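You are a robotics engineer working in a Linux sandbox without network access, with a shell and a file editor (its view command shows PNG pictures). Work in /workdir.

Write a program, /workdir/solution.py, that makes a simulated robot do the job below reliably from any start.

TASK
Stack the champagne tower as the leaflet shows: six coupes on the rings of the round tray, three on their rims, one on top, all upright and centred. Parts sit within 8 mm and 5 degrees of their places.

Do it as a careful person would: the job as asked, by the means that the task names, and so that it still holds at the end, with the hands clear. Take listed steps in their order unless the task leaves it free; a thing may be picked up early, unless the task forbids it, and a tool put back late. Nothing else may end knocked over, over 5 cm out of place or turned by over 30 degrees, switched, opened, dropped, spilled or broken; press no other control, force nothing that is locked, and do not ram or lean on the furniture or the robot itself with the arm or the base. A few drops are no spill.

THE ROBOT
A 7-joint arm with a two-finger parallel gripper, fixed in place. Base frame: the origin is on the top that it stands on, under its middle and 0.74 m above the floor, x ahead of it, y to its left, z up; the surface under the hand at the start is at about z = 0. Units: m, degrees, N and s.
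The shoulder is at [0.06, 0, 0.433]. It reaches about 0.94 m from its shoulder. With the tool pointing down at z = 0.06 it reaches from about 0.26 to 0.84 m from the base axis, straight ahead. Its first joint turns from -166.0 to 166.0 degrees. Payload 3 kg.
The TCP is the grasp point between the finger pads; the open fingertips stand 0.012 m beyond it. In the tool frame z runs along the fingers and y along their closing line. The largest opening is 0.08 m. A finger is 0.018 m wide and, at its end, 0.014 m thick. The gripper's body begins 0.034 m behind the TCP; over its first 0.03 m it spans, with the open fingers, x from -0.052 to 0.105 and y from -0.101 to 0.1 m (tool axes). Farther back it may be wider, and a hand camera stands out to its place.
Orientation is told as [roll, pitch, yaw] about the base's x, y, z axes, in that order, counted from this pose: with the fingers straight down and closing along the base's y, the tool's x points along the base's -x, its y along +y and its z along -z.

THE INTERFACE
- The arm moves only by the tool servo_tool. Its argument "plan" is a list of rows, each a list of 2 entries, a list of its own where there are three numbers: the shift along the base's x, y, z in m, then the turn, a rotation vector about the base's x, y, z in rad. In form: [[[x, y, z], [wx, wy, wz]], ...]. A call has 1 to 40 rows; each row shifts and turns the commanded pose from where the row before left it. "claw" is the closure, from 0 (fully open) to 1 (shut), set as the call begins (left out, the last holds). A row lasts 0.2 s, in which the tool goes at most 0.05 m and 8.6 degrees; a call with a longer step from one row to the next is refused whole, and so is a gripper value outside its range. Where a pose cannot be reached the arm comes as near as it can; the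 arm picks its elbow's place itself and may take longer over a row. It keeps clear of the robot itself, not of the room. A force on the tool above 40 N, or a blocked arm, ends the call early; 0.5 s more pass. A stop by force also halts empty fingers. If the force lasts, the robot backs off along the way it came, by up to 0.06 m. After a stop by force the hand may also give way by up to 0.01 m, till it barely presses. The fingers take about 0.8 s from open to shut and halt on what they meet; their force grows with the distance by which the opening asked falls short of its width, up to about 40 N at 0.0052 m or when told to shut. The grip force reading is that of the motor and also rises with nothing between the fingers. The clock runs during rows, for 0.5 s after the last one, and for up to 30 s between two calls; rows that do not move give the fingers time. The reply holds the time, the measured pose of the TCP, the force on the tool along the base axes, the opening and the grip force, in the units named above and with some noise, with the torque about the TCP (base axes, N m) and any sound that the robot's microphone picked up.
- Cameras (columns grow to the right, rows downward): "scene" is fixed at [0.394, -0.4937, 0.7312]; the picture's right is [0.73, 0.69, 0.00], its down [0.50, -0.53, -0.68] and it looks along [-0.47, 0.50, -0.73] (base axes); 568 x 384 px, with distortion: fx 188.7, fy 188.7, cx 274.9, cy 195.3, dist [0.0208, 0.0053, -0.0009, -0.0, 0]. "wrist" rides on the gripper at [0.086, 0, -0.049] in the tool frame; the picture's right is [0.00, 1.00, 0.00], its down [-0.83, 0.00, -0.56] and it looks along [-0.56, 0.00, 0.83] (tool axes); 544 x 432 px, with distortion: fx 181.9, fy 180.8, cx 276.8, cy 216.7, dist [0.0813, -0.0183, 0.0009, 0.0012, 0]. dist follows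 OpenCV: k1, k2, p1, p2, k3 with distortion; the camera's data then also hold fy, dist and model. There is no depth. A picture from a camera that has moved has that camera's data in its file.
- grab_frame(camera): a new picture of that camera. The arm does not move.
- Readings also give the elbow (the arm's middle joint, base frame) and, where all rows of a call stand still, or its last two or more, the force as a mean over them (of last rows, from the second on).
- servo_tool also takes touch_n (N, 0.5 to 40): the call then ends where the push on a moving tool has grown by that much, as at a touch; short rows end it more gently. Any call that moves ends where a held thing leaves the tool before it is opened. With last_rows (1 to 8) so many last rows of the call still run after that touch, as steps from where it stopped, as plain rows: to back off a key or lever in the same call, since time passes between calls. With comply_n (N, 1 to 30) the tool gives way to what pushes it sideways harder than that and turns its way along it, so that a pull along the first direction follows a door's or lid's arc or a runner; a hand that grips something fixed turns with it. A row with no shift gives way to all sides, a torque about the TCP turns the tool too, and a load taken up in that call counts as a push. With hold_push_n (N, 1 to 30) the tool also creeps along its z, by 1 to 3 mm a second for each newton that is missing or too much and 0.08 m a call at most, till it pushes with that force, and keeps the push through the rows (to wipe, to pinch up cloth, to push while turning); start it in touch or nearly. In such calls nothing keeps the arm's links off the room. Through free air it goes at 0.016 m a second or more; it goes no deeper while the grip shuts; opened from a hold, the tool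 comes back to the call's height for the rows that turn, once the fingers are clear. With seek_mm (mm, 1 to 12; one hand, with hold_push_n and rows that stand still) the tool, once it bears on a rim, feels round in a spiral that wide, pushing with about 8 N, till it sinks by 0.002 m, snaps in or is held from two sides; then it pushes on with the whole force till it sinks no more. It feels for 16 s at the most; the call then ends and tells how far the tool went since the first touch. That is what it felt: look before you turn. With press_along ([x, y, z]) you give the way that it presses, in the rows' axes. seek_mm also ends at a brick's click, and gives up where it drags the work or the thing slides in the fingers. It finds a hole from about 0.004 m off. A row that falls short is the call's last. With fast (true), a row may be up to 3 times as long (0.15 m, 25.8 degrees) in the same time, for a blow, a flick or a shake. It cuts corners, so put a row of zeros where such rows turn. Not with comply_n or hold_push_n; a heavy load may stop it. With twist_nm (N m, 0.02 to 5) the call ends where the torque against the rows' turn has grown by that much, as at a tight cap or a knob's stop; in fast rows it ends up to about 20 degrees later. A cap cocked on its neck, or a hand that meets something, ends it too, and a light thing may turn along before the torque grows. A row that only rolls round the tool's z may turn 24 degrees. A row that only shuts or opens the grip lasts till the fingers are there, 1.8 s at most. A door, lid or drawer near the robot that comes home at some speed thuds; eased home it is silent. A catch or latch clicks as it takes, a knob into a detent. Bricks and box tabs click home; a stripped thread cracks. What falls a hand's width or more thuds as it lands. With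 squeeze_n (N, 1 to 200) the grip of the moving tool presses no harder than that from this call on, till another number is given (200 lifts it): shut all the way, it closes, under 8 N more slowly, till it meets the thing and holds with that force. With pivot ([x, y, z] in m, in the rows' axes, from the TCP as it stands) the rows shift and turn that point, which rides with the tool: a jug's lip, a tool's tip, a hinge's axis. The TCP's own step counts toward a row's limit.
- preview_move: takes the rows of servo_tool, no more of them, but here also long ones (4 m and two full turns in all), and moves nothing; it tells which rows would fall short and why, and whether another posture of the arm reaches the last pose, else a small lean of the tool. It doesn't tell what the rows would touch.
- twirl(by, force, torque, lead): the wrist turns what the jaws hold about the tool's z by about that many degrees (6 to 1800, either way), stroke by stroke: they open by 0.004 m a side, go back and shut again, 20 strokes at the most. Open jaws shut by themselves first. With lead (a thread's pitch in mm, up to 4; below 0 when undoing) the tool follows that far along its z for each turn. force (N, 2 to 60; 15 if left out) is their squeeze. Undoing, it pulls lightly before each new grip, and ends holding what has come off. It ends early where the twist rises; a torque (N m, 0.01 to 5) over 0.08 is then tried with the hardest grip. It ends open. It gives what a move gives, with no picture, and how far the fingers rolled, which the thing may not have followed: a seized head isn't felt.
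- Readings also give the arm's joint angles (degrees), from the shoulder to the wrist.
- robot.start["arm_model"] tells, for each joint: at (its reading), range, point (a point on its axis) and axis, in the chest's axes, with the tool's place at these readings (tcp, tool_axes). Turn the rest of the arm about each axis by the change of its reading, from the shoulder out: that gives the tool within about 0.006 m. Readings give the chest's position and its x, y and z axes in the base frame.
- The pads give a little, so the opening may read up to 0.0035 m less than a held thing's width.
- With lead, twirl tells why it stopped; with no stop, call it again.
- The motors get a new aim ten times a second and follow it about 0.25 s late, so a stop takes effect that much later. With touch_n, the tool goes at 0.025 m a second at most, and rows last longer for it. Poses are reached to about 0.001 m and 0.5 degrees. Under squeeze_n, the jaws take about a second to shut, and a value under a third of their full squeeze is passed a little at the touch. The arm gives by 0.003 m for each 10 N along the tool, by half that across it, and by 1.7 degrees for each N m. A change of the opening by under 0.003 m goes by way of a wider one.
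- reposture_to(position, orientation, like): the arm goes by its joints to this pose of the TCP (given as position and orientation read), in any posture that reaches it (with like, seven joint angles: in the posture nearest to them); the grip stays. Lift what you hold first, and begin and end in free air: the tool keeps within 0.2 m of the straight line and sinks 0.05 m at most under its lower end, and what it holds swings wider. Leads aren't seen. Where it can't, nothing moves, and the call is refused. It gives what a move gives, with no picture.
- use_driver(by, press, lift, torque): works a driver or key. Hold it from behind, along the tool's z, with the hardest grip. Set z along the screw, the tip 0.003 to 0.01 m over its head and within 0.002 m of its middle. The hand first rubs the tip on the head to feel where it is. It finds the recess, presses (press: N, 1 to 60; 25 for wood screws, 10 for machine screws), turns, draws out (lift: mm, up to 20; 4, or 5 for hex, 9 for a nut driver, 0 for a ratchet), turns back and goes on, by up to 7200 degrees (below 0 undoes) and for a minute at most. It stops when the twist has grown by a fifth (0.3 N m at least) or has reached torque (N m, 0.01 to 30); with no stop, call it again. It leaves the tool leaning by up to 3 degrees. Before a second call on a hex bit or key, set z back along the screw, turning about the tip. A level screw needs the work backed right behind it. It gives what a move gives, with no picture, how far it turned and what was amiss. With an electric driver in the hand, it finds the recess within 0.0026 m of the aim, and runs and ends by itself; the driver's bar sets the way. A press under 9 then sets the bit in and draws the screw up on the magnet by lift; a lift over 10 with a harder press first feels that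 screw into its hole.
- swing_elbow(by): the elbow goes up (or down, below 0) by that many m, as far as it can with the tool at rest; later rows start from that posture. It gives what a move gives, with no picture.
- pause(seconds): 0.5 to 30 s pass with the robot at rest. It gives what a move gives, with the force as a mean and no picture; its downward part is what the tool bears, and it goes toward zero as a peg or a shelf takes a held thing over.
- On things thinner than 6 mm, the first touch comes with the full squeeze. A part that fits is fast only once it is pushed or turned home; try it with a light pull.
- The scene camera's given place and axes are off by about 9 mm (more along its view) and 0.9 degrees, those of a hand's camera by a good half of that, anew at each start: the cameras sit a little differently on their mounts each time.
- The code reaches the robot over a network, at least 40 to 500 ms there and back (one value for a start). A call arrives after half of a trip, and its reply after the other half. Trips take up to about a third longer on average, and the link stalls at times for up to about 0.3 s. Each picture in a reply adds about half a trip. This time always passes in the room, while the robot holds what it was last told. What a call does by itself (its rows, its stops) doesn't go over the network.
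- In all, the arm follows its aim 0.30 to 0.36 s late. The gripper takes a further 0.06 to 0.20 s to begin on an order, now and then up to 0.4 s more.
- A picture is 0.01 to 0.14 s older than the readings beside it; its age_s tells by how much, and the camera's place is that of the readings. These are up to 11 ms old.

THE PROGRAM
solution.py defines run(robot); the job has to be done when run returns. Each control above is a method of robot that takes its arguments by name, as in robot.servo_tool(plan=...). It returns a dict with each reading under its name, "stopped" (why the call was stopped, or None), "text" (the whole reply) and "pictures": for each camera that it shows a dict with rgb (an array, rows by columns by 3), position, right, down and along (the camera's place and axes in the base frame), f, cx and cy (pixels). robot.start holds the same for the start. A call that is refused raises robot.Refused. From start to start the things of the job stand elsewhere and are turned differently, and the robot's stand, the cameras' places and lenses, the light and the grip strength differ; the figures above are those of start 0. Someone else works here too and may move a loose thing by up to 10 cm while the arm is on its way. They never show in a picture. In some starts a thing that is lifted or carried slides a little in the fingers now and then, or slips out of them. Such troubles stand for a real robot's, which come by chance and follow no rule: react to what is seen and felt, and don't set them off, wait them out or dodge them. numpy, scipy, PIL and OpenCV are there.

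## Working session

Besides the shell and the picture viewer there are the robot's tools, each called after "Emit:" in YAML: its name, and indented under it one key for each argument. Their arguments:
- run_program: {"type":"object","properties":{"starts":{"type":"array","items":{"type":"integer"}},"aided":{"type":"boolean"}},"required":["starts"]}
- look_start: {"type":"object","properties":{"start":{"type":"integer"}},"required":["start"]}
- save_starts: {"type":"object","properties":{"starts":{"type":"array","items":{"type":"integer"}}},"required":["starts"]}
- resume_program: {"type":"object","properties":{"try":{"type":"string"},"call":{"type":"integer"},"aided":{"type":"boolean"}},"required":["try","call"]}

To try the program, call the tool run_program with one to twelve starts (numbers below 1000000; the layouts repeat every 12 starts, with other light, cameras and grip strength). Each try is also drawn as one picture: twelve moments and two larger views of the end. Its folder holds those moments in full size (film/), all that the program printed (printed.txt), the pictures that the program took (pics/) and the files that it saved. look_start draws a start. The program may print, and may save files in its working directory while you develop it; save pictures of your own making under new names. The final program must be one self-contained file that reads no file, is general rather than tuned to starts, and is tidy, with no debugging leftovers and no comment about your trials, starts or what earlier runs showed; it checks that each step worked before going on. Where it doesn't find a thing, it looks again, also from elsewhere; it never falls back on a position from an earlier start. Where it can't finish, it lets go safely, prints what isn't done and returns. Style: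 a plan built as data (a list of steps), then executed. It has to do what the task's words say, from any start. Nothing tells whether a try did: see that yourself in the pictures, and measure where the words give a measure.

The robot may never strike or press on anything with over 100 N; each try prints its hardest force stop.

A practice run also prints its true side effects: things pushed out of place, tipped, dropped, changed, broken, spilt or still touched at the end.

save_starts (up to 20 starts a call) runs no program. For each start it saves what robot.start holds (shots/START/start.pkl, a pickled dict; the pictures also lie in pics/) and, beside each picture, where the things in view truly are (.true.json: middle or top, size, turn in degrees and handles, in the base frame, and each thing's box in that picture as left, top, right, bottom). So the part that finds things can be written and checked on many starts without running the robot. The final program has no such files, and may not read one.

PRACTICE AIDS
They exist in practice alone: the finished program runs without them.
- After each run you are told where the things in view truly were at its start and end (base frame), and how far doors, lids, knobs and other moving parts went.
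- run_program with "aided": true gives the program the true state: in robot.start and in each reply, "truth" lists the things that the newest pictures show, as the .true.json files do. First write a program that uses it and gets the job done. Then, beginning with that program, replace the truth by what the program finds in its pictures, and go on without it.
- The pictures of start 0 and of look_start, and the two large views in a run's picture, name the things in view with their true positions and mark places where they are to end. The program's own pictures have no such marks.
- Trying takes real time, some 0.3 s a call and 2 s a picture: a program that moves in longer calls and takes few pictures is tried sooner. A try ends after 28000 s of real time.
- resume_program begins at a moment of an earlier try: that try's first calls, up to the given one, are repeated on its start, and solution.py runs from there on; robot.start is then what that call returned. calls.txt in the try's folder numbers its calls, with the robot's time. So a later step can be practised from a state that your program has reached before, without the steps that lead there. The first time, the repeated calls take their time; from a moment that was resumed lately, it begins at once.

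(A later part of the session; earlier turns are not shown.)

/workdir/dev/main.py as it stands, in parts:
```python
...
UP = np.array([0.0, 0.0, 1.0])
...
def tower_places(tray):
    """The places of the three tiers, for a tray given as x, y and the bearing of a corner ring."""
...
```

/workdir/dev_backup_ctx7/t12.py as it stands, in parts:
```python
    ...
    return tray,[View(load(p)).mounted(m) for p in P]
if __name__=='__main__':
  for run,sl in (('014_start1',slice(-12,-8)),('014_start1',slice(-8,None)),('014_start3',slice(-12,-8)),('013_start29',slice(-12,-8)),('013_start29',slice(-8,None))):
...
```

Emit:
run_program:
  starts: [400,401,402,403,404,405,406,407,408,409,410,411]
  aided: false

```text
start 400: the program ran to its end; ended at 539 s after 292 calls; force stops 0; side effects: none; picture: runs/037_start400/film.png
truly, at the start (base frame, m): tower tray middle [0.552, 0.108, 0.008], turned -137.0 degrees; champagne coupe middle [0.637, 0.337, 0.045], turned -138.0 degrees; champagne coupe middle [0.723, 0.26, 0.045], turned -131.0 degrees; champagne coupe middle [0.787, 0.185, 0.045], turned -134.0 degrees; champagne coupe middle [0.71, 0.447, 0.045], turned -145.0 degrees; champagne coupe middle [0.823, 0.376, 0.045], turned -132.0 degrees; champagne coupe middle [0.27, 0.031, 0.045], turned -134.0 degrees; champagne coupe middle [0.364, -0.036, 0.045], turned -132.0 degrees; champagne coupe middle [0.453, -0.116, 0.045], turned -152.0 degrees; champagne coupe middle [0.275, -0.112, 0.045], turned -123.0 degrees; champagne coupe middle [0.383, -0.228, 0.045], turned -114.0 degrees; leaflet middle [0.737, -0.086, 0.133], turned -135.0 degrees
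truly, at the end (base frame, m): tower tray middle [0.552, 0.108, 0.008], turned -137.0 degrees; champagne coupe middle [0.485, 0.179, 0.05], turned -148.0 degrees; champagne coupe middle [0.567, 0.155, 0.05], turned -176.0 degrees; champagne coupe middle [0.585, 0.071, 0.05], turned 152.0 degrees; champagne coupe middle [0.647, 0.128, 0.05], turned 117.0 degrees; champagne coupe middle [0.55, 0.106, 0.23], turned 92.0 degrees; champagne coupe middle [0.6, 0.119, 0.14], turned -102.0 degrees; champagne coupe middle [0.503, 0.098, 0.05], turned -66.0 degrees; champagne coupe middle [0.523, 0.013, 0.05], turned 177.0 degrees; champagne coupe middle [0.537, 0.06, 0.14], turned 177.0 degrees; champagne coupe middle [0.519, 0.144, 0.14], turned -39.0 degrees; leaflet middle [0.737, -0.086, 0.133], turned -135.0 degrees
The tower stands.

start 401: the program ran to its end; ended at 421 s after 282 calls; force stops 0; side effects: none; picture: runs/037_start401/film.png
truly, at the start (base frame, m): tower tray middle [0.467, -0.295, 0.008], turned -179.0 degrees; champagne coupe middle [0.679, -0.188, 0.045], turned -175.0 degrees; champagne coupe middle [0.687, -0.332, 0.045], turned 177.0 degrees; champagne coupe middle [0.685, -0.43, 0.045], turned 180.0 degrees; champagne coupe middle [0.806, -0.218, 0.045], turned -146.0 degrees; champagne coupe middle [0.803, -0.389, 0.045], turned -175.0 degrees; champagne coupe middle [0.215, -0.145, 0.045], turned 164.0 degrees; champagne coupe middle [0.245, -0.326, 0.045], turned 161.0 degrees; champagne coupe middle [0.235, -0.43, 0.045], turned 180.0 degrees; champagne coupe middle [0.112, -0.263, 0.045], turned -175.0 degrees; champagne coupe middle [0.096, -0.371, 0.045], turned 174.0 degrees
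truly, at the end (base frame, m): tower tray middle [0.467, -0.295, 0.008], turned -179.0 degrees; champagne coupe middle [0.465, -0.197, 0.05], turned 178.0 degrees; champagne coupe middle [0.509, -0.271, 0.05], turned 104.0 degrees; champagne coupe middle [0.467, -0.345, 0.05], turned -86.0 degrees; champagne coupe middle [0.553, -0.344, 0.05], turned 133.0 degrees; champagne coupe middle [0.511, -0.32, 0.14], turned 47.0 degrees; champagne coupe middle [0.466, -0.296, 0.23], turned 133.0 degrees; champagne coupe middle [0.381, -0.346, 0.05], turned 146.0 degrees; champagne coupe middle [0.424, -0.271, 0.05], turned -151.0 degrees; champagne coupe middle [0.424, -0.323, 0.14], turned 125.0 degrees; champagne coupe middle [0.467, -0.246, 0.14], turned -101.0 degrees; leaflet middle [0.46, -0.582, 0.133], turned 180.0 degrees
Setback: the coupe is no longer where it was
The tower stands.

start 402: the program ran to its end; ended at 481 s after 282 calls; force stops 0; side effects: none; picture: runs/037_start402/film.png
truly, at the start (base frame, m): tower tray middle [0.458, -0.308, 0.008], turned -178.0 degrees; champagne coupe middle [0.686, -0.183, 0.045], turned -171.0 degrees; champagne coupe middle [0.681, -0.324, 0.045], turned -166.0 degrees; champagne coupe middle [0.677, -0.428, 0.045], turned -177.0 degrees; champagne coupe middle [0.829, -0.2, 0.045], turned 162.0 degrees; champagne coupe middle [0.846, -0.326, 0.045], turned 171.0 degrees; champagne coupe middle [0.227, -0.221, 0.045], turned 177.0 degrees; champagne coupe middle [0.246, -0.329, 0.045], turned 179.0 degrees; champagne coupe middle [0.245, -0.429, 0.045], turned -179.0 degrees; champagne coupe middle [0.1, -0.261, 0.045], turned -168.0 degrees; champagne coupe middle [0.094, -0.384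, 0.045], turned -164.0 degrees
truly, at the end (base frame, m): tower tray middle [0.458, -0.308, 0.008], turned -178.0 degrees; champagne coupe middle [0.454, -0.207, 0.05], turned -178.0 degrees; champagne coupe middle [0.459, -0.357, 0.05], turned -149.0 degrees; champagne coupe middle [0.542, -0.355, 0.05], turned 65.0 degrees; champagne coupe middle [0.458, -0.308, 0.23], turned 42.0 degrees; champagne coupe middle [0.456, -0.257, 0.14], turned -145.0 degrees; champagne coupe middle [0.372, -0.359, 0.05], turned 157.0 degrees; champagne coupe middle [0.413, -0.285, 0.05], turned -150.0 degrees; champagne coupe middle [0.5, -0.331, 0.14], turned -116.0 degrees; champagne coupe middle [0.414, -0.333, 0.14], turned -156.0 degrees; leaflet middle [0.46, -0.582, 0.133], turned 180.0 degrees
Setback: the coupe is no longer where it was
The tower stands.

start 403: the program ran to its end; ended at 1025 s after 556 calls; force stops 0; side effects: none; picture: runs/037_start403/film.png
truly, at the start (base frame, m): tower tray middle [0.288, -0.043, 0.008], turned -94.0 degrees; champagne coupe middle [0.223, 0.185, 0.045], turned -86.0 degrees; champagne coupe middle [0.324, 0.192, 0.045], turned -86.0 degrees; champagne coupe middle [0.421, 0.189, 0.045], turned -92.0 degrees; champagne coupe middle [0.252, 0.334, 0.045], turned -93.0 degrees; champagne coupe middle [0.423, 0.302, 0.045], turned -110.0 degrees; champagne coupe middle [0.185, -0.269, 0.045], turned -85.0 degrees; champagne coupe middle [0.316, -0.272, 0.045], turned -98.0 degrees; champagne coupe middle [0.423, -0.274, 0.045], turned -87.0 degrees; champagne coupe middle [0.208, -0.411, 0.045], turned -92.0 degrees; champagne coupe middle [0.429, -0.382, 0.045], turned -105.0 degrees; leaflet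 middle [0.582, -0.04, 0.133], turned -90.0 degrees; gold-rimmed flute middle [0.315, -0.555, 0.072], turned -90.0 degrees; gin miniature middle [0.415, -0.565, 0.051], turned -90.0 degrees
truly, at the end (base frame, m): tower tray middle [0.288, -0.043, 0.008], turned -94.0 degrees; champagne coupe middle [0.266, 0.001, 0.05], turned -38.0 degrees; champagne coupe middle [0.188, -0.036, 0.05], turned -132.0 degrees; champagne coupe middle [0.338, -0.045, 0.05], turned -69.0 degrees; champagne coupe middle [0.237, -0.04, 0.14], turned -84.0 degrees; champagne coupe middle [0.314, 0.0, 0.14], turned 58.0 degrees; champagne coupe middle [0.26, -0.083, 0.05], turned -101.0 degrees; champagne coupe middle [0.332, -0.132, 0.05], turned -104.0 degrees; champagne coupe middle [0.342, 0.039, 0.05], turned -94.0 degrees; champagne coupe middle [0.288, -0.042, 0.23], turned -102.0 degrees; champagne coupe middle [0.309, -0.089, 0.14], turned 16.0 degrees; leaflet middle [0.582, -0.04, 0.133], turned -90.0 degrees
Setback: stopped in row 9: the held thing left the tool; the commanded pose is now the me
Setback: the coupe is no longer where it was
Setback: the coupe is no longer where it was
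Setback: the coupe is no longer where it was
Setback: the coupe is no longer where it was
Setback: stopped in row 28: the force on the tool changed by as much as was asked; the co
Setback: stopped in row 33: the force on the tool changed by as much as was asked; the co
Setback: stopped in row 35: the force on the tool changed by as much as was asked; the co
Setback: stopped in row 33: the force on the tool changed by as much as was asked; the co
Setback: stopped in row 34: the force on the tool changed by as much as was asked; the co
Setback: the coupe slid in the fingers
Setback: stopped in row 7: the held thing left the tool; the commanded pose is now the me
The tower stands.

start 404: the program ran to its end; ended at 408 s after 266 calls; force stops 0; side effects: none; picture: runs/037_start404/film.png
truly, at the start (base frame, m): tower tray middle [0.534, 0.117, 0.008], turned -129.0 degrees; champagne coupe middle [0.584, 0.393, 0.045], turned -131.0 degrees; champagne coupe middle [0.725, 0.257, 0.045], turned -128.0 degrees; champagne coupe middle [0.788, 0.18, 0.045], turned -135.0 degrees; champagne coupe middle [0.705, 0.454, 0.045], turned -137.0 degrees; champagne coupe middle [0.877, 0.244, 0.045], turned -148.0 degrees; champagne coupe middle [0.288, 0.036, 0.045], turned -139.0 degrees; champagne coupe middle [0.366, -0.048, 0.045], turned -134.0 degrees; champagne coupe middle [0.456, -0.119, 0.045], turned -137.0 degrees; champagne coupe middle [0.254, -0.098, 0.045], turned -144.0 degrees; champagne coupe middle [0.362, -0.197, 0.045], turned -158.0 degrees; leaflet middle [0.734, -0.088, 0.133], turned -135.0 degrees
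truly, at the end (base frame, m): tower tray middle [0.534, 0.117, 0.008], turned -129.0 degrees; champagne coupe middle [0.458, 0.179, 0.05], turned -137.0 degrees; champagne coupe middle [0.543, 0.164, 0.05], turned 166.0 degrees; champagne coupe middle [0.571, 0.084, 0.05], turned -69.0 degrees; champagne coupe middle [0.627, 0.151, 0.05], turned 135.0 degrees; champagne coupe middle [0.533, 0.116, 0.23], turned 99.0 degrees; champagne coupe middle [0.527, 0.068, 0.14], turned -177.0 degrees; champagne coupe middle [0.517, 0.02, 0.05], turned 165.0 degrees; champagne coupe middle [0.488, 0.099, 0.05], turned -131.0 degrees; champagne coupe middle [0.581, 0.135, 0.14], turned -83.0 degrees; champagne coupe middle [0.496, 0.149, 0.14], turned -83.0 degrees
The tower stands.

start 405: the program ran to its end; ended at 498 s after 285 calls; force stops 0; side effects: none; picture: runs/037_start405/film.png
truly, at the start (base frame, m): tower tray middle [0.457, -0.305, 0.008], turned 179.0 degrees; champagne coupe middle [0.667, -0.207, 0.045], turned -175.0 degrees; champagne coupe middle [0.68, -0.32, 0.045], turned 170.0 degrees; champagne coupe middle [0.692, -0.426, 0.045], turned 179.0 degrees; champagne coupe middle [0.819, -0.203, 0.045], turned -172.0 degrees; champagne coupe middle [0.824, -0.403, 0.045], turned -169.0 degrees; champagne coupe middle [0.236, -0.217, 0.045], turned 175.0 degrees; champagne coupe middle [0.233, -0.329, 0.045], turned 180.0 degrees; champagne coupe middle [0.239, -0.429, 0.045], turned -180.0 degrees; champagne coupe middle [0.09, -0.253, 0.045], turned 155.0 degrees; champagne coupe middle [0.12, -0.381, 0.045], turned -148.0 degrees; leaflet middle [0.46, -0.582, 0.133], turned 180.0 degrees
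truly, at the end (base frame, m): tower tray middle [0.457, -0.305, 0.008], turned 179.0 degrees; champagne coupe middle [0.457, -0.206, 0.05], turned 176.0 degrees; champagne coupe middle [0.5, -0.28, 0.05], turned 134.0 degrees; champagne coupe middle [0.456, -0.354, 0.05], turned -122.0 degrees; champagne coupe middle [0.541, -0.354, 0.05], turned 97.0 degrees; champagne coupe middle [0.456, -0.307, 0.23], turned 61.0 degrees; champagne coupe middle [0.457, -0.256, 0.14], turned -156.0 degrees; champagne coupe middle [0.371, -0.354, 0.05], turned 140.0 degrees; champagne coupe middle [0.414, -0.28, 0.05], turned -157.0 degrees; champagne coupe middle [0.5, -0.331, 0.14], turned -137.0 degrees; champagne coupe middle [0.412, -0.33, 0.14], turned 167.0 degrees; leaflet middle [0.46, -0.582, 0.133], turned 180.0 degrees
The tower stands.

start 406: the program ran to its end; ended at 460 s after 291 calls; force stops 0; side effects: none; picture: runs/037_start406/film.png
truly, at the start (base frame, m): tower tray middle [0.454, -0.308, 0.008], turned 177.0 degrees; champagne coupe middle [0.68, -0.153, 0.045], turned 162.0 degrees; champagne coupe middle [0.691, -0.318, 0.045], turned -173.0 degrees; champagne coupe middle [0.679, -0.426, 0.045], turned 177.0 degrees; champagne coupe middle [0.831, -0.244, 0.045], turned 169.0 degrees; champagne coupe middle [0.801, -0.361, 0.045], turned 172.0 degrees; champagne coupe middle [0.209, -0.157, 0.045], turned 177.0 degrees; champagne coupe middle [0.236, -0.329, 0.045], turned -171.0 degrees; champagne coupe middle [0.235, -0.43, 0.045], turned 180.0 degrees; champagne coupe middle [0.102, -0.254, 0.045], turned 167.0 degrees; champagne coupe middle [0.091, -0.427, 0.045], turned 165.0 degrees; gin miniature middle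 [-0.065, -0.415, 0.051], turned 180.0 degrees; leaflet middle [0.46, -0.582, 0.133], turned 180.0 degrees
truly, at the end (base frame, m): tower tray middle [0.454, -0.308, 0.008], turned 177.0 degrees; champagne coupe middle [0.459, -0.21, 0.05], turned 155.0 degrees; champagne coupe middle [0.496, -0.287, 0.05], turned 155.0 degrees; champagne coupe middle [0.451, -0.357, 0.05], turned -124.0 degrees; champagne coupe middle [0.535, -0.363, 0.05], turned 56.0 degrees; champagne coupe middle [0.496, -0.336, 0.14], turned 51.0 degrees; champagne coupe middle [0.455, -0.307, 0.23], turned 143.0 degrees; champagne coupe middle [0.412, -0.28, 0.05], turned -125.0 degrees; champagne coupe middle [0.365, -0.353, 0.05], turned 141.0 degrees; champagne coupe middle [0.409, -0.331, 0.14], turned 116.0 degrees; champagne coupe middle [0.457, -0.259, 0.14], turned -135.0 degrees; leaflet middle [0.46, -0.582, 0.133], turned 180.0 degrees
The tower stands.

start 407: the program ran to its end; ended at 456 s after 306 calls; force stops 0; side effects: none; picture: runs/037_start407/film.png
truly, at the start (base frame, m): tower tray middle [0.307, -0.057, 0.008], turned -91.0 degrees; champagne coupe middle [0.21, 0.18, 0.045], turned -90.0 degrees; champagne coupe middle [0.312, 0.159, 0.045], turned -100.0 degrees; champagne coupe middle [0.423, 0.157, 0.045], turned -81.0 degrees; champagne coupe middle [0.248, 0.3, 0.045], turned -71.0 degrees; champagne coupe middle [0.466, 0.309, 0.045], turned -100.0 degrees; champagne coupe middle [0.201, -0.27, 0.045], turned -99.0 degrees; champagne coupe middle [0.32, -0.265, 0.045], turned -90.0 degrees; champagne coupe middle [0.426, -0.271, 0.045], turned -85.0 degrees; champagne coupe middle [0.266, -0.375, 0.045], turned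 -90.0 degrees; champagne coupe middle [0.404, -0.385, 0.045], turned -96.0 degrees; gold-rimmed flute middle [0.315, -0.555, 0.072], turned -90.0 degrees; gin miniature middle [0.415, -0.565, 0.051], turned -90.0 degrees; leaflet middle [0.582, -0.04, 0.133], turned -90.0 degrees; champagne piccolo middle [0.415, -0.655, 0.095], turned -90.0 degrees
truly, at the end (base frame, m): tower tray middle [0.307, -0.057, 0.008], turned -91.0 degrees; champagne coupe middle [0.256, -0.056, 0.14], turned -127.0 degrees; champagne coupe middle [0.281, -0.014, 0.05], turned -62.0 degrees; champagne coupe middle [0.357, 0.029, 0.05], turned -57.0 degrees; champagne coupe middle [0.331, -0.101, 0.14], turned -148.0 degrees; champagne coupe middle [0.306, -0.057, 0.23], turned -63.0 degrees; champagne coupe middle [0.206, -0.056, 0.05], turned 42.0 degrees; champagne coupe middle [0.282, -0.097, 0.05], turned -133.0 degrees; champagne coupe middle [0.356, -0.056, 0.05], turned -133.0 degrees; champagne coupe middle [0.332, -0.014, 0.14], turned -88.0 degrees; champagne coupe middle [0.354, -0.141, 0.05], turned -119.0 degrees; leaflet middle [0.582, -0.04, 0.133], turned -90.0 degrees
Setback: the coupe slid in the fingers
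Setback: the coupe is no longer where it was
The tower stands.

start 408: the program ran to its end; ended at 454 s after 291 calls; force stops 0; side effects: none; picture: runs/037_start408/film.png
truly, at the start (base frame, m): tower tray middle [0.299, -0.04, 0.008], turned -84.0 degrees; champagne coupe middle [0.226, 0.185, 0.045], turned -90.0 degrees; champagne coupe middle [0.326, 0.196, 0.045], turned -96.0 degrees; champagne coupe middle [0.43, 0.185, 0.045], turned -90.0 degrees; champagne coupe middle [0.25, 0.31, 0.045], turned -105.0 degrees; champagne coupe middle [0.406, 0.309, 0.045], turned -96.0 degrees; champagne coupe middle [0.155, -0.277, 0.045], turned -89.0 degrees; champagne coupe middle [0.279, -0.27, 0.045], turned -80.0 degrees; champagne coupe middle [0.43, -0.265, 0.045], turned -90.0 degrees; champagne coupe middle [0.226, -0.374, 0.045], turned -90.0 degrees; champagne coupe middle [0.43, -0.372, 0.045], turned -86.0 degrees; leaflet middle [0.582, -0.04, 0.133], turned -90.0 degrees
truly, at the end (base frame, m): tower tray middle [0.299, -0.04, 0.008], turned -84.0 degrees; champagne coupe middle [0.249, -0.046, 0.14], turned -128.0 degrees; champagne coupe middle [0.34, 0.049, 0.05], turned -89.0 degrees; champagne coupe middle [0.27, 0.0, 0.05], turned -36.0 degrees; champagne coupe middle [0.299, -0.04, 0.23], turned -91.0 degrees; champagne coupe middle [0.321, 0.006, 0.14], turned -66.0 degrees; champagne coupe middle [0.278, -0.084, 0.05], turned 9.0 degrees; champagne coupe middle [0.201, -0.049, 0.05], turned -109.0 degrees; champagne coupe middle [0.349, -0.035, 0.05], turned 5.0 degrees; champagne coupe middle [0.328, -0.08, 0.14], turned -89.0 degrees; champagne coupe middle [0.356, -0.12, 0.05], turned 3.0 degrees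; leaflet middle [0.582, -0.04, 0.133], turned -90.0 degrees
Setback: the coupe is no longer where it was
The tower stands.

start 409: the program ran to its end; ended at 422 s after 269 calls; force stops 0; side effects: none; picture: runs/037_start409/film.png
truly, at the start (base frame, m): tower tray middle [0.476, -0.311, 0.008], turned -180.0 degrees; champagne coupe middle [0.555, -0.096, 0.045], turned -157.0 degrees; champagne coupe middle [0.686, -0.31, 0.045], turned -174.0 degrees; champagne coupe middle [0.686, -0.416, 0.045], turned -178.0 degrees; champagne coupe middle [0.749, -0.207, 0.045], turned 173.0 degrees; champagne coupe middle [0.819, -0.422, 0.045], turned -167.0 degrees; champagne coupe middle [0.233, -0.161, 0.045], turned 162.0 degrees; champagne coupe middle [0.229, -0.305, 0.045], turned -170.0 degrees; champagne coupe middle [0.234, -0.426, 0.045], turned -177.0 degrees; champagne coupe middle [0.092, -0.261, 0.045], turned 148.0 degrees; champagne coupe middle [0.082, -0.391, 0.045], turned -169.0 degrees; leaflet middle [0.46, -0.582, 0.133], turned 180.0 degrees
truly, at the end (base frame, m): tower tray middle [0.476, -0.311, 0.008], turned -180.0 degrees; champagne coupe middle [0.475, -0.213, 0.05], turned -172.0 degrees; champagne coupe middle [0.432, -0.287, 0.05], turned -145.0 degrees; champagne coupe middle [0.475, -0.362, 0.05], turned 166.0 degrees; champagne coupe middle [0.476, -0.312, 0.23], turned 71.0 degrees; champagne coupe middle [0.519, -0.338, 0.14], turned 168.0 degrees; champagne coupe middle [0.561, -0.361, 0.05], turned -179.0 degrees; champagne coupe middle [0.391, -0.361, 0.05], turned -178.0 degrees; champagne coupe middle [0.431, -0.336, 0.14], turned 83.0 degrees; champagne coupe middle [0.476,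 -0.262, 0.14], turned -95.0 degrees; leaflet middle [0.46, -0.582, 0.133], turned 180.0 degrees
The tower stands.

start 410: the program ran to its end; ended at 407 s after 274 calls; force stops 0; side effects: none; picture: runs/037_start410/film.png
truly, at the start (base frame, m): tower tray middle [0.463, -0.306, 0.008], turned -175.0 degrees; champagne coupe middle [0.698, -0.154, 0.045], turned 170.0 degrees; champagne coupe middle [0.683, -0.315, 0.045], turned 174.0 degrees; champagne coupe middle [0.691, -0.42, 0.045], turned 177.0 degrees; champagne coupe middle [0.828, -0.201, 0.045], turned 161.0 degrees; champagne coupe middle [0.81, -0.325, 0.045], turned -159.0 degrees; champagne coupe middle [0.231, -0.194, 0.045], turned 178.0 degrees; champagne coupe middle [0.229, -0.304, 0.045], turned -169.0 degrees; champagne coupe middle [0.235, -0.43, 0.045], turned 180.0 degrees; champagne coupe middle [0.109, -0.273, 0.045], turned 177.0 degrees; champagne coupe middle [0.107, -0.446, 0.045], turned 157.0 degrees; leaflet middle [0.46, -0.582, 0.133], turned 180.0 degrees
truly, at the end (base frame, m): tower tray middle [0.463, -0.306, 0.008], turned -175.0 degrees; champagne coupe middle [0.455, -0.21, 0.05], turned 163.0 degrees; champagne coupe middle [0.418, -0.285, 0.05], turned -163.0 degrees; champagne coupe middle [0.502, -0.28, 0.05], turned 110.0 degrees; champagne coupe middle [0.55, -0.349, 0.05], turned 70.0 degrees; champagne coupe middle [0.507, -0.329, 0.14], turned 87.0 degrees; champagne coupe middle [0.458, -0.258, 0.14], turned 151.0 degrees; champagne coupe middle [0.465, -0.356, 0.05], turned 177.0 degrees; champagne coupe middle [0.381, -0.362, 0.05], turned -180.0 degrees; champagne coupe middle [0.463, -0.307, 0.23], turned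 -86.0 degrees; champagne coupe middle [0.42, -0.335, 0.14], turned 148.0 degrees; leaflet middle [0.46, -0.582, 0.133], turned 180.0 degrees
The tower stands.

start 411: the program ran to its end; ended at 422 s after 273 calls; force stops 0; side effects: none; picture: runs/037_start411/film.png
truly, at the start (base frame, m): tower tray middle [0.547, 0.103, 0.008], turned -137.0 degrees; champagne coupe middle [0.628, 0.324, 0.045], turned -125.0 degrees; champagne coupe middle [0.711, 0.258, 0.045], turned -135.0 degrees; champagne coupe middle [0.78, 0.193, 0.045], turned -137.0 degrees; champagne coupe middle [0.709, 0.426, 0.045], turned -102.0 degrees; champagne coupe middle [0.835, 0.33, 0.045], turned -113.0 degrees; champagne coupe middle [0.257, 0.048, 0.045], turned -106.0 degrees; champagne coupe middle [0.387, -0.049, 0.045], turned -145.0 degrees; champagne coupe middle [0.461, -0.117, 0.045], turned -135.0 degrees; champagne coupe middle [0.255, -0.116, 0.045], turned -127.0 degrees; champagne coupe middle [0.379, -0.234, 0.045], turned -123.0 degrees; leaflet middle [0.737, -0.086, 0.133], turned -135.0 degrees
truly, at the end (base frame, m): tower tray middle [0.547, 0.103, 0.008], turned -137.0 degrees; champagne coupe middle [0.479, 0.174, 0.05], turned -122.0 degrees; champagne coupe middle [0.561, 0.15, 0.05], turned -179.0 degrees; champagne coupe middle [0.581, 0.066, 0.05], turned 129.0 degrees; champagne coupe middle [0.643, 0.125, 0.05], turned 168.0 degrees; champagne coupe middle [0.596, 0.114, 0.14], turned 95.0 degrees; champagne coupe middle [0.547, 0.103, 0.23], turned -115.0 degrees; champagne coupe middle [0.498, 0.091, 0.05], turned -87.0 degrees; champagne coupe middle [0.52, 0.007, 0.05], turned -155.0 degrees; champagne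 coupe middle [0.532, 0.055, 0.14], turned -128.0 degrees; champagne coupe middle [0.513, 0.14, 0.14], turned -63.0 degrees; leaflet middle [0.737, -0.086, 0.133], turned -135.0 degrees
The tower stands.
```

```bash
cd /workdir/dev; cat > t43.py <<'E'
from main import *
D={400:((.552,.108,-137),"485 179 50;567 155 50;585 71 50;647 128 50;550 106 230;600 119 140;503 98 50;523 13 50;537 60 140;519 144 140"),
401:((.467,-.295,-179),"465 -197 50;509 -271 50;467 -345 50;553 -344 50;511 -320 140;466 -296 230;381 -346 50;424 -271 50;424 -323 140;467 -246 140"),
402:((.458,-.308,-178),"454 -207 50;459 -357 50;542 -355 50;458 -308 230;456 -257 140;372 -359 50;413 -285 50;500 -331 140;414 -333 140"),
403:((.288,-.043,-94),"266 1 50;188 -36 50;338 -45 50;237 -40 140;314 0 140;260 -83 50;332 -132 50;342 39 50;288 -42 230;309 -89 140"),
404:((.534,.117,-129),"458 179 50;543 164 50;571 84 50;627 151 50;533 116 230;527 68 140;517 20 50;488 99 50;581 135 140;496 149 140"),
405:((.457,-.305,179),"457 -206 50;500 -280 50;456 -354 50;541 -354 50;456 -307 230;457 -256 140;371 -354 50;414 -280 50;500 -331 140;412 -330 140"),
406:((.454,-.308,177),"459 -210 50;496 -287 50;451 -357 50;535 -363 50;496 -336 140;455 -307 230;412 -280 50;365 -353 50;409 -331 140;457 -259 140"),
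407:((.307,-.057,-91),"256 -56 140;281 -14 50;357 29 50;331 -101 140;306 -57 230;206 -56 50;282 -97 50;356 -56 50;332 -14 140;354 -141 50"),
408:((.299,-.04,-84),"249 -46 140;340 49 50;270 0 50;299 -40 230;321 6 140;278 -84 50;201 -49 50;349 -35 50;328 -80 140;356 -120 50"),
409:((.476,-.311,-180),"475 -213 50;432 -287 50;475 -362 50;476 -312 230;519 -338 140;561 -361 50;391 -361 50;431 -336 140;476 -262 140"),
410:((.463,-.306,-175),"455 -210 50;418 -285 50;502 -280 50;550 -349 50;507 -329 140;458 -258 140;465 -356 50;381 -362 50;463 -307 230;420 -335 140"),
411:((.547,.103,-137),"479 174 50;561 150 50;581 66 50;643 125 50;596 114 140;547 103 230;498 91 50;520 7 50;532 55 140;513 140 140")}
for s,(t,c) in D.items():
    M=np.vstack(tower_places([t[0],t[1],(t[2]-90)%120]))+0.045*UP; C=np.array([r.split() for r in c.split(';')],float)/1000
    d=np.linalg.norm(C[:,None]-M,axis=-1); print(s,len(C),len(set(d.argmin(1))),'worst mm %.1f'%(1000*d.min(1).max()))
E
python3 t43.py; cd ..; cat runs/037_start403/printed.txt | cut -c1-100; python3 - <<'E'
L=[l.split() for l in open('/workdir/runs/037_start403/calls.txt')]
print(' '.join(l[0]+{'servo_tool':'s','grab_frame':'G','preview_move':'p','swing_elbow':'e','reposture_to':'R'}.get(l[3],'?')+('@'+l[1] if i%25==0 else '') for i,l in enumerate(L) if len(l)>3))
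E
ls runs/037_start403/film; ls runs/037_start403/pics | wc -l
```

```text
400 10 10 worst mm 2.8
401 10 10 worst mm 3.3
402 9 9 worst mm 4.1
403 10 10 worst mm 3.2
404 10 10 worst mm 2.6
405 10 10 worst mm 3.0
406 10 10 worst mm 2.8
407 10 10 worst mm 4.1
408 10 10 worst mm 2.8
409 9 9 worst mm 3.1
410 10 10 worst mm 3.5
411 10 10 worst mm 3.5
Setback: stopped in row 9: the held thing left the tool; the commanded pose is now the me
Setback: the coupe is no longer where it was
Setback: the coupe is no longer where it was
Setback: the coupe is no longer where it was
Setback: the coupe is no longer where it was
Setback: stopped in row 28: the force on the tool changed by as much as was asked; the co
Setback: stopped in row 33: the force on the tool changed by as much as was asked; the co
Setback: stopped in row 35: the force on the tool changed by as much as was asked; the co
Setback: stopped in row 33: the force on the tool changed by as much as was asked; the co
Setback: stopped in row 34: the force on the tool changed by as much as was asked; the co
Setback: the coupe slid in the fingers
Setback: stopped in row 7: the held thing left the tool; the commanded pose is now the me
The tower stands.
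1G@0.1 2s 3G 4s 5e 6G 7s 8G 9s 10G 11s 12G 13p 14s 15G 16s 17s 18s 19s 20s 21s 22G 23s 24s 25s 26s@50.5 27G 28s 29G 30s 31G 32s 33G 34p 35s 36G 37s 38s 39s 40e 41G 42s 43G 44s 45G 46s 47e 48G 49p 50s 51G@92.5 52s 53s 54s 55e 56G 57s 58G 59s 60G 61s 62G 63p 64s 65G 66s 67s 68s 69e 70G 71s 72G 73s 74G 75s 76G@134.1 77p 78s 79G 80s 81s 82s 83G 84s 85G 86s 87G 88s 89e 90G 91p 92s 93e 94G 95s 96s 97s 98s 99s 100G 101s@181.1 102G 103s 104G 105s 106s 107s 108s 109e 110G 111p 112s 113e 114G 115s 116s 117s 118s 119s 120s 121G 122s 123G 124s 125G 126s@226.2 127s 128G 129s 130s 131s 132s 133e 134s 135e 136G 137s 138G 139s 140G 141s 142e 143G 144p 145s 146G 147s 148s 149s 150s 151s@278.8 152G 153s 154G 155s 156G 157s 158s 159G 160s 161s 162s 163s 164s 165G 166s 167e 168G 169s 170e 171G 172s 173e 174G 175p 176s@338.4 177e 178G 179s 180s 181s 182s 183s 184G 185s 186G 187s 188G 189s 190s 191G 192s 193s 194s 195s 196e 197s 198e 199G 200s 201G@392.6 202s 203G 204s 205G 206p 207s 208G 209s 210s 211s 212s 213s 214s 215G 216s 217G 218s 219G 220s 221s 222G 223s 224s 225s 226s@451.0 227e 228s 229G 230s 231e 232G 233s 234e 235G 236s 237e 238G 239p 240s 241G 242s 243s 244s 245s 246s 247s 248s 249G 250s 251G@493.1 252s 253G 254s 255s 256G 257s 258s 259s 260s 261e 262s 263G 264s 265e 266G 267s 268e 269G 270s 271e 272G 273p 274s 275e 276G@551.1 277s 278s 279s 280s 281s 282s 283G 284s 285G 286s 287G 288s 289s 290s 291s 292G 293p 294s 295G 296s 297s 298s 299s 300s 301s@591.5 302G 303s 304G 305s 306G 307s 308G 309s 310s 311G 312s 313s 314s 315s 316G 317p 318s 319G 320s 321s 322s 323s 324G 325s 326G@631.6 327s 328G 329s 330G 331s 332s 333G 334s 335s 336s 337s 338s 339G 340p 341s 342e 343G 344s 345s 346s 347s 348s 349s 350s 351G@670.4 352s 353G 354s 355G 356s 357s 358s 359s 360e 361s 362e 363G 364s 365e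 366G 367s 368G 369s 370G 371p 372s 373G 374s 375s 376s@717.2 377s 378s 379G 380s 381G 382s 383G 384s 385G 386s 387s 388G 389s 390s 391s 392s 393G 394p 395s 396G 397s 398s 399s 400s 401G@758.8 402s 403G 404s 405G 406s 407G 408s 409s 410G 411s 412s 413s 414s 415s 416e 417G 418s 419e 420G 421s 422e 423G 424s 425G 426s@799.5 427G 428p 429s 430e 431G 432s 433s 434s 435s 436s 437s 438s 439G 440s 441G 442s 443G 444s 445G 446s 447s 448s 449s 450G 451p@840.7 452s 453G 454s 455s 456s 457s 458s 459G 460s 461s 462s 463s 464G 465s 466G 467s 468G 469s 470e 471G 472p 473s 474G 475s 476s@887.9 477s 478s 479s 480G 481s 482G 483s 484G 485s 486G 487s 488s 489G 490s 491s 492s 493s 494G 495p 496s 497e 498G 499s 500s 501s@929.9 502s 503s 504G 505s 506G 507s 508G 509s 510G 511s 512G 513s 514s 515s 516s 517s 518s 519G 520s 521G 522s 523G 524s 525G 526s@970.8 527e 528G 529p 530s 531G 532s 533s 534s 535s 536s 537s 538G 539s 540G 541s 542G 543s 544G 545s 546s 547s 548G 549s 550G 551s@1019.7 552G 553s 554G 555s 556G
00_0s.png
01_33s.png
02_80s.png
03_120s.png
04_169s.png
05_239s.png
06_304s.png
07_434s.png
08_602s.png
09_746s.png
10_879s.png
11_1025s.png
338
```

View /workdir/runs/037_start403/film.png

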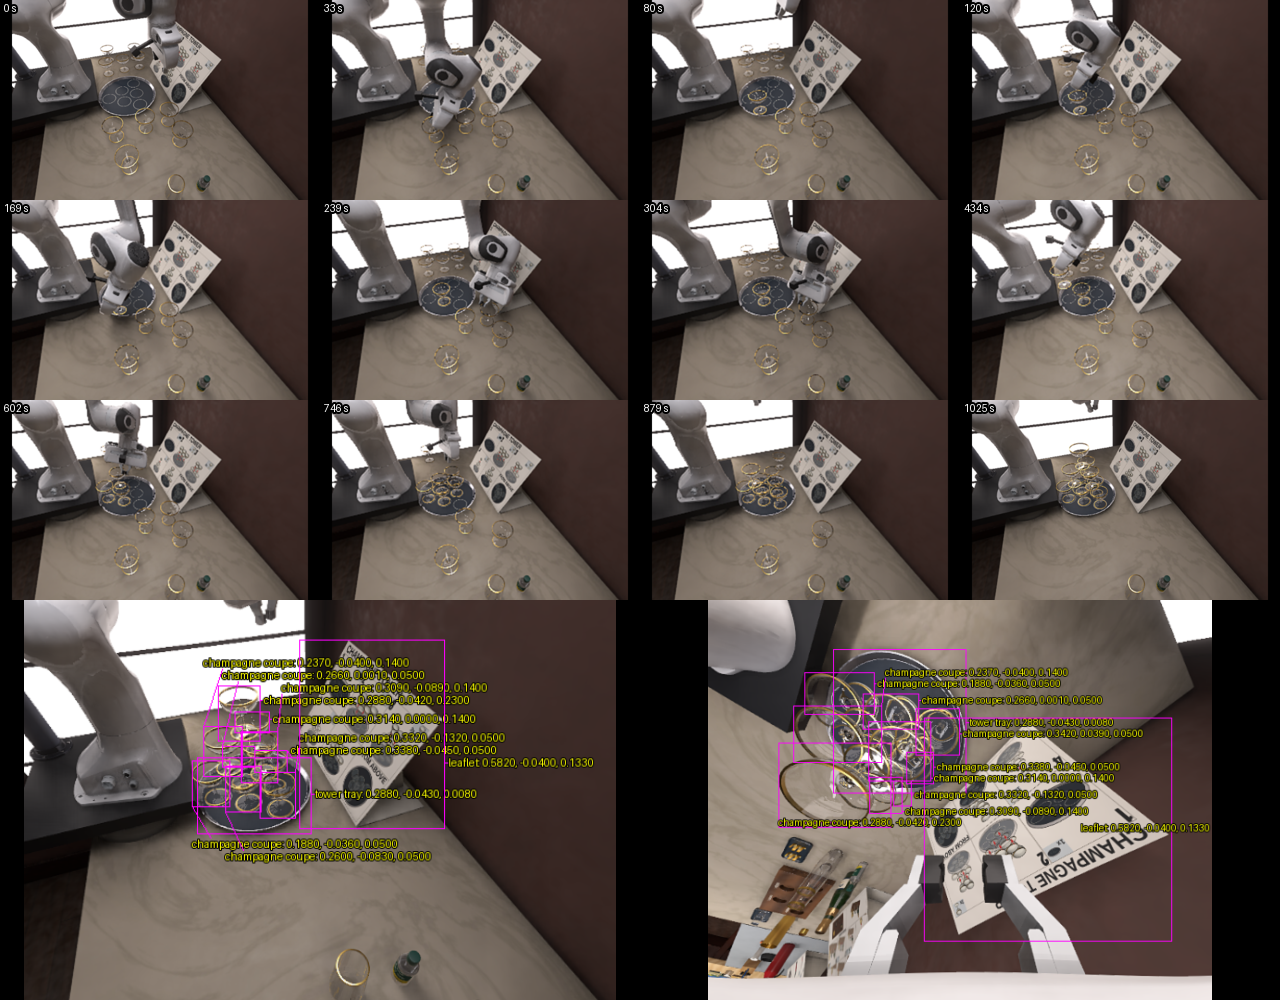

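```bash
cd /workdir/dev; ls ../runs/037_start403/pics | sed -n 1,30p | tr '\n' ' '; cat > t44.py <<'E'
from t12 import *
run='037_start403'
G=[int(l.split()[0]) for l in open(f'../runs/{run}/calls.txt') if 'grab_frame' in l]
P=sorted((f[:-4] for f in glob.glob(f'../runs/{run}/pics/*.png')),key=lambda f:(int(f.split('/')[-1].split('_')[0]),f))[2:]
print(len(G),len(P)); PIC=dict(zip(G,P))
if __name__=='__main__':
    ims=[]
    for c in map(int,sys.argv[1:]):
        im=cv2.imread(PIC[c]+'.png'); cv2.putText(im,str(c),(5,25),0,0.9,(0,255,255),2); ims.append(im)
    cv2.imwrite('a.png',np.vstack([np.hstack(ims[i:i+3]) for i in range(0,len(ims),3)]))
E
python3 t44.py 36 51 94 123 125 128
```

```text
000_scene.json 000_scene.png 000_wrist.json 000_wrist.png 001_scene.json 001_scene.png 003_wrist.json 003_wrist.png 007_wrist.json 007_wrist.png 009_wrist.json 009_wrist.png 012_wrist.json 012_wrist.png 014_wrist.json 014_wrist.png 019_wrist.json 019_wrist.png 027_wrist.json 027_wrist.png 034_wrist.json 034_wrist.png 036_wrist.json 036_wrist.png 038_wrist.json 038_wrist.png 041_wrist.json 041_wrist.png 045_wrist.json 045_wrist.png 167 167
```

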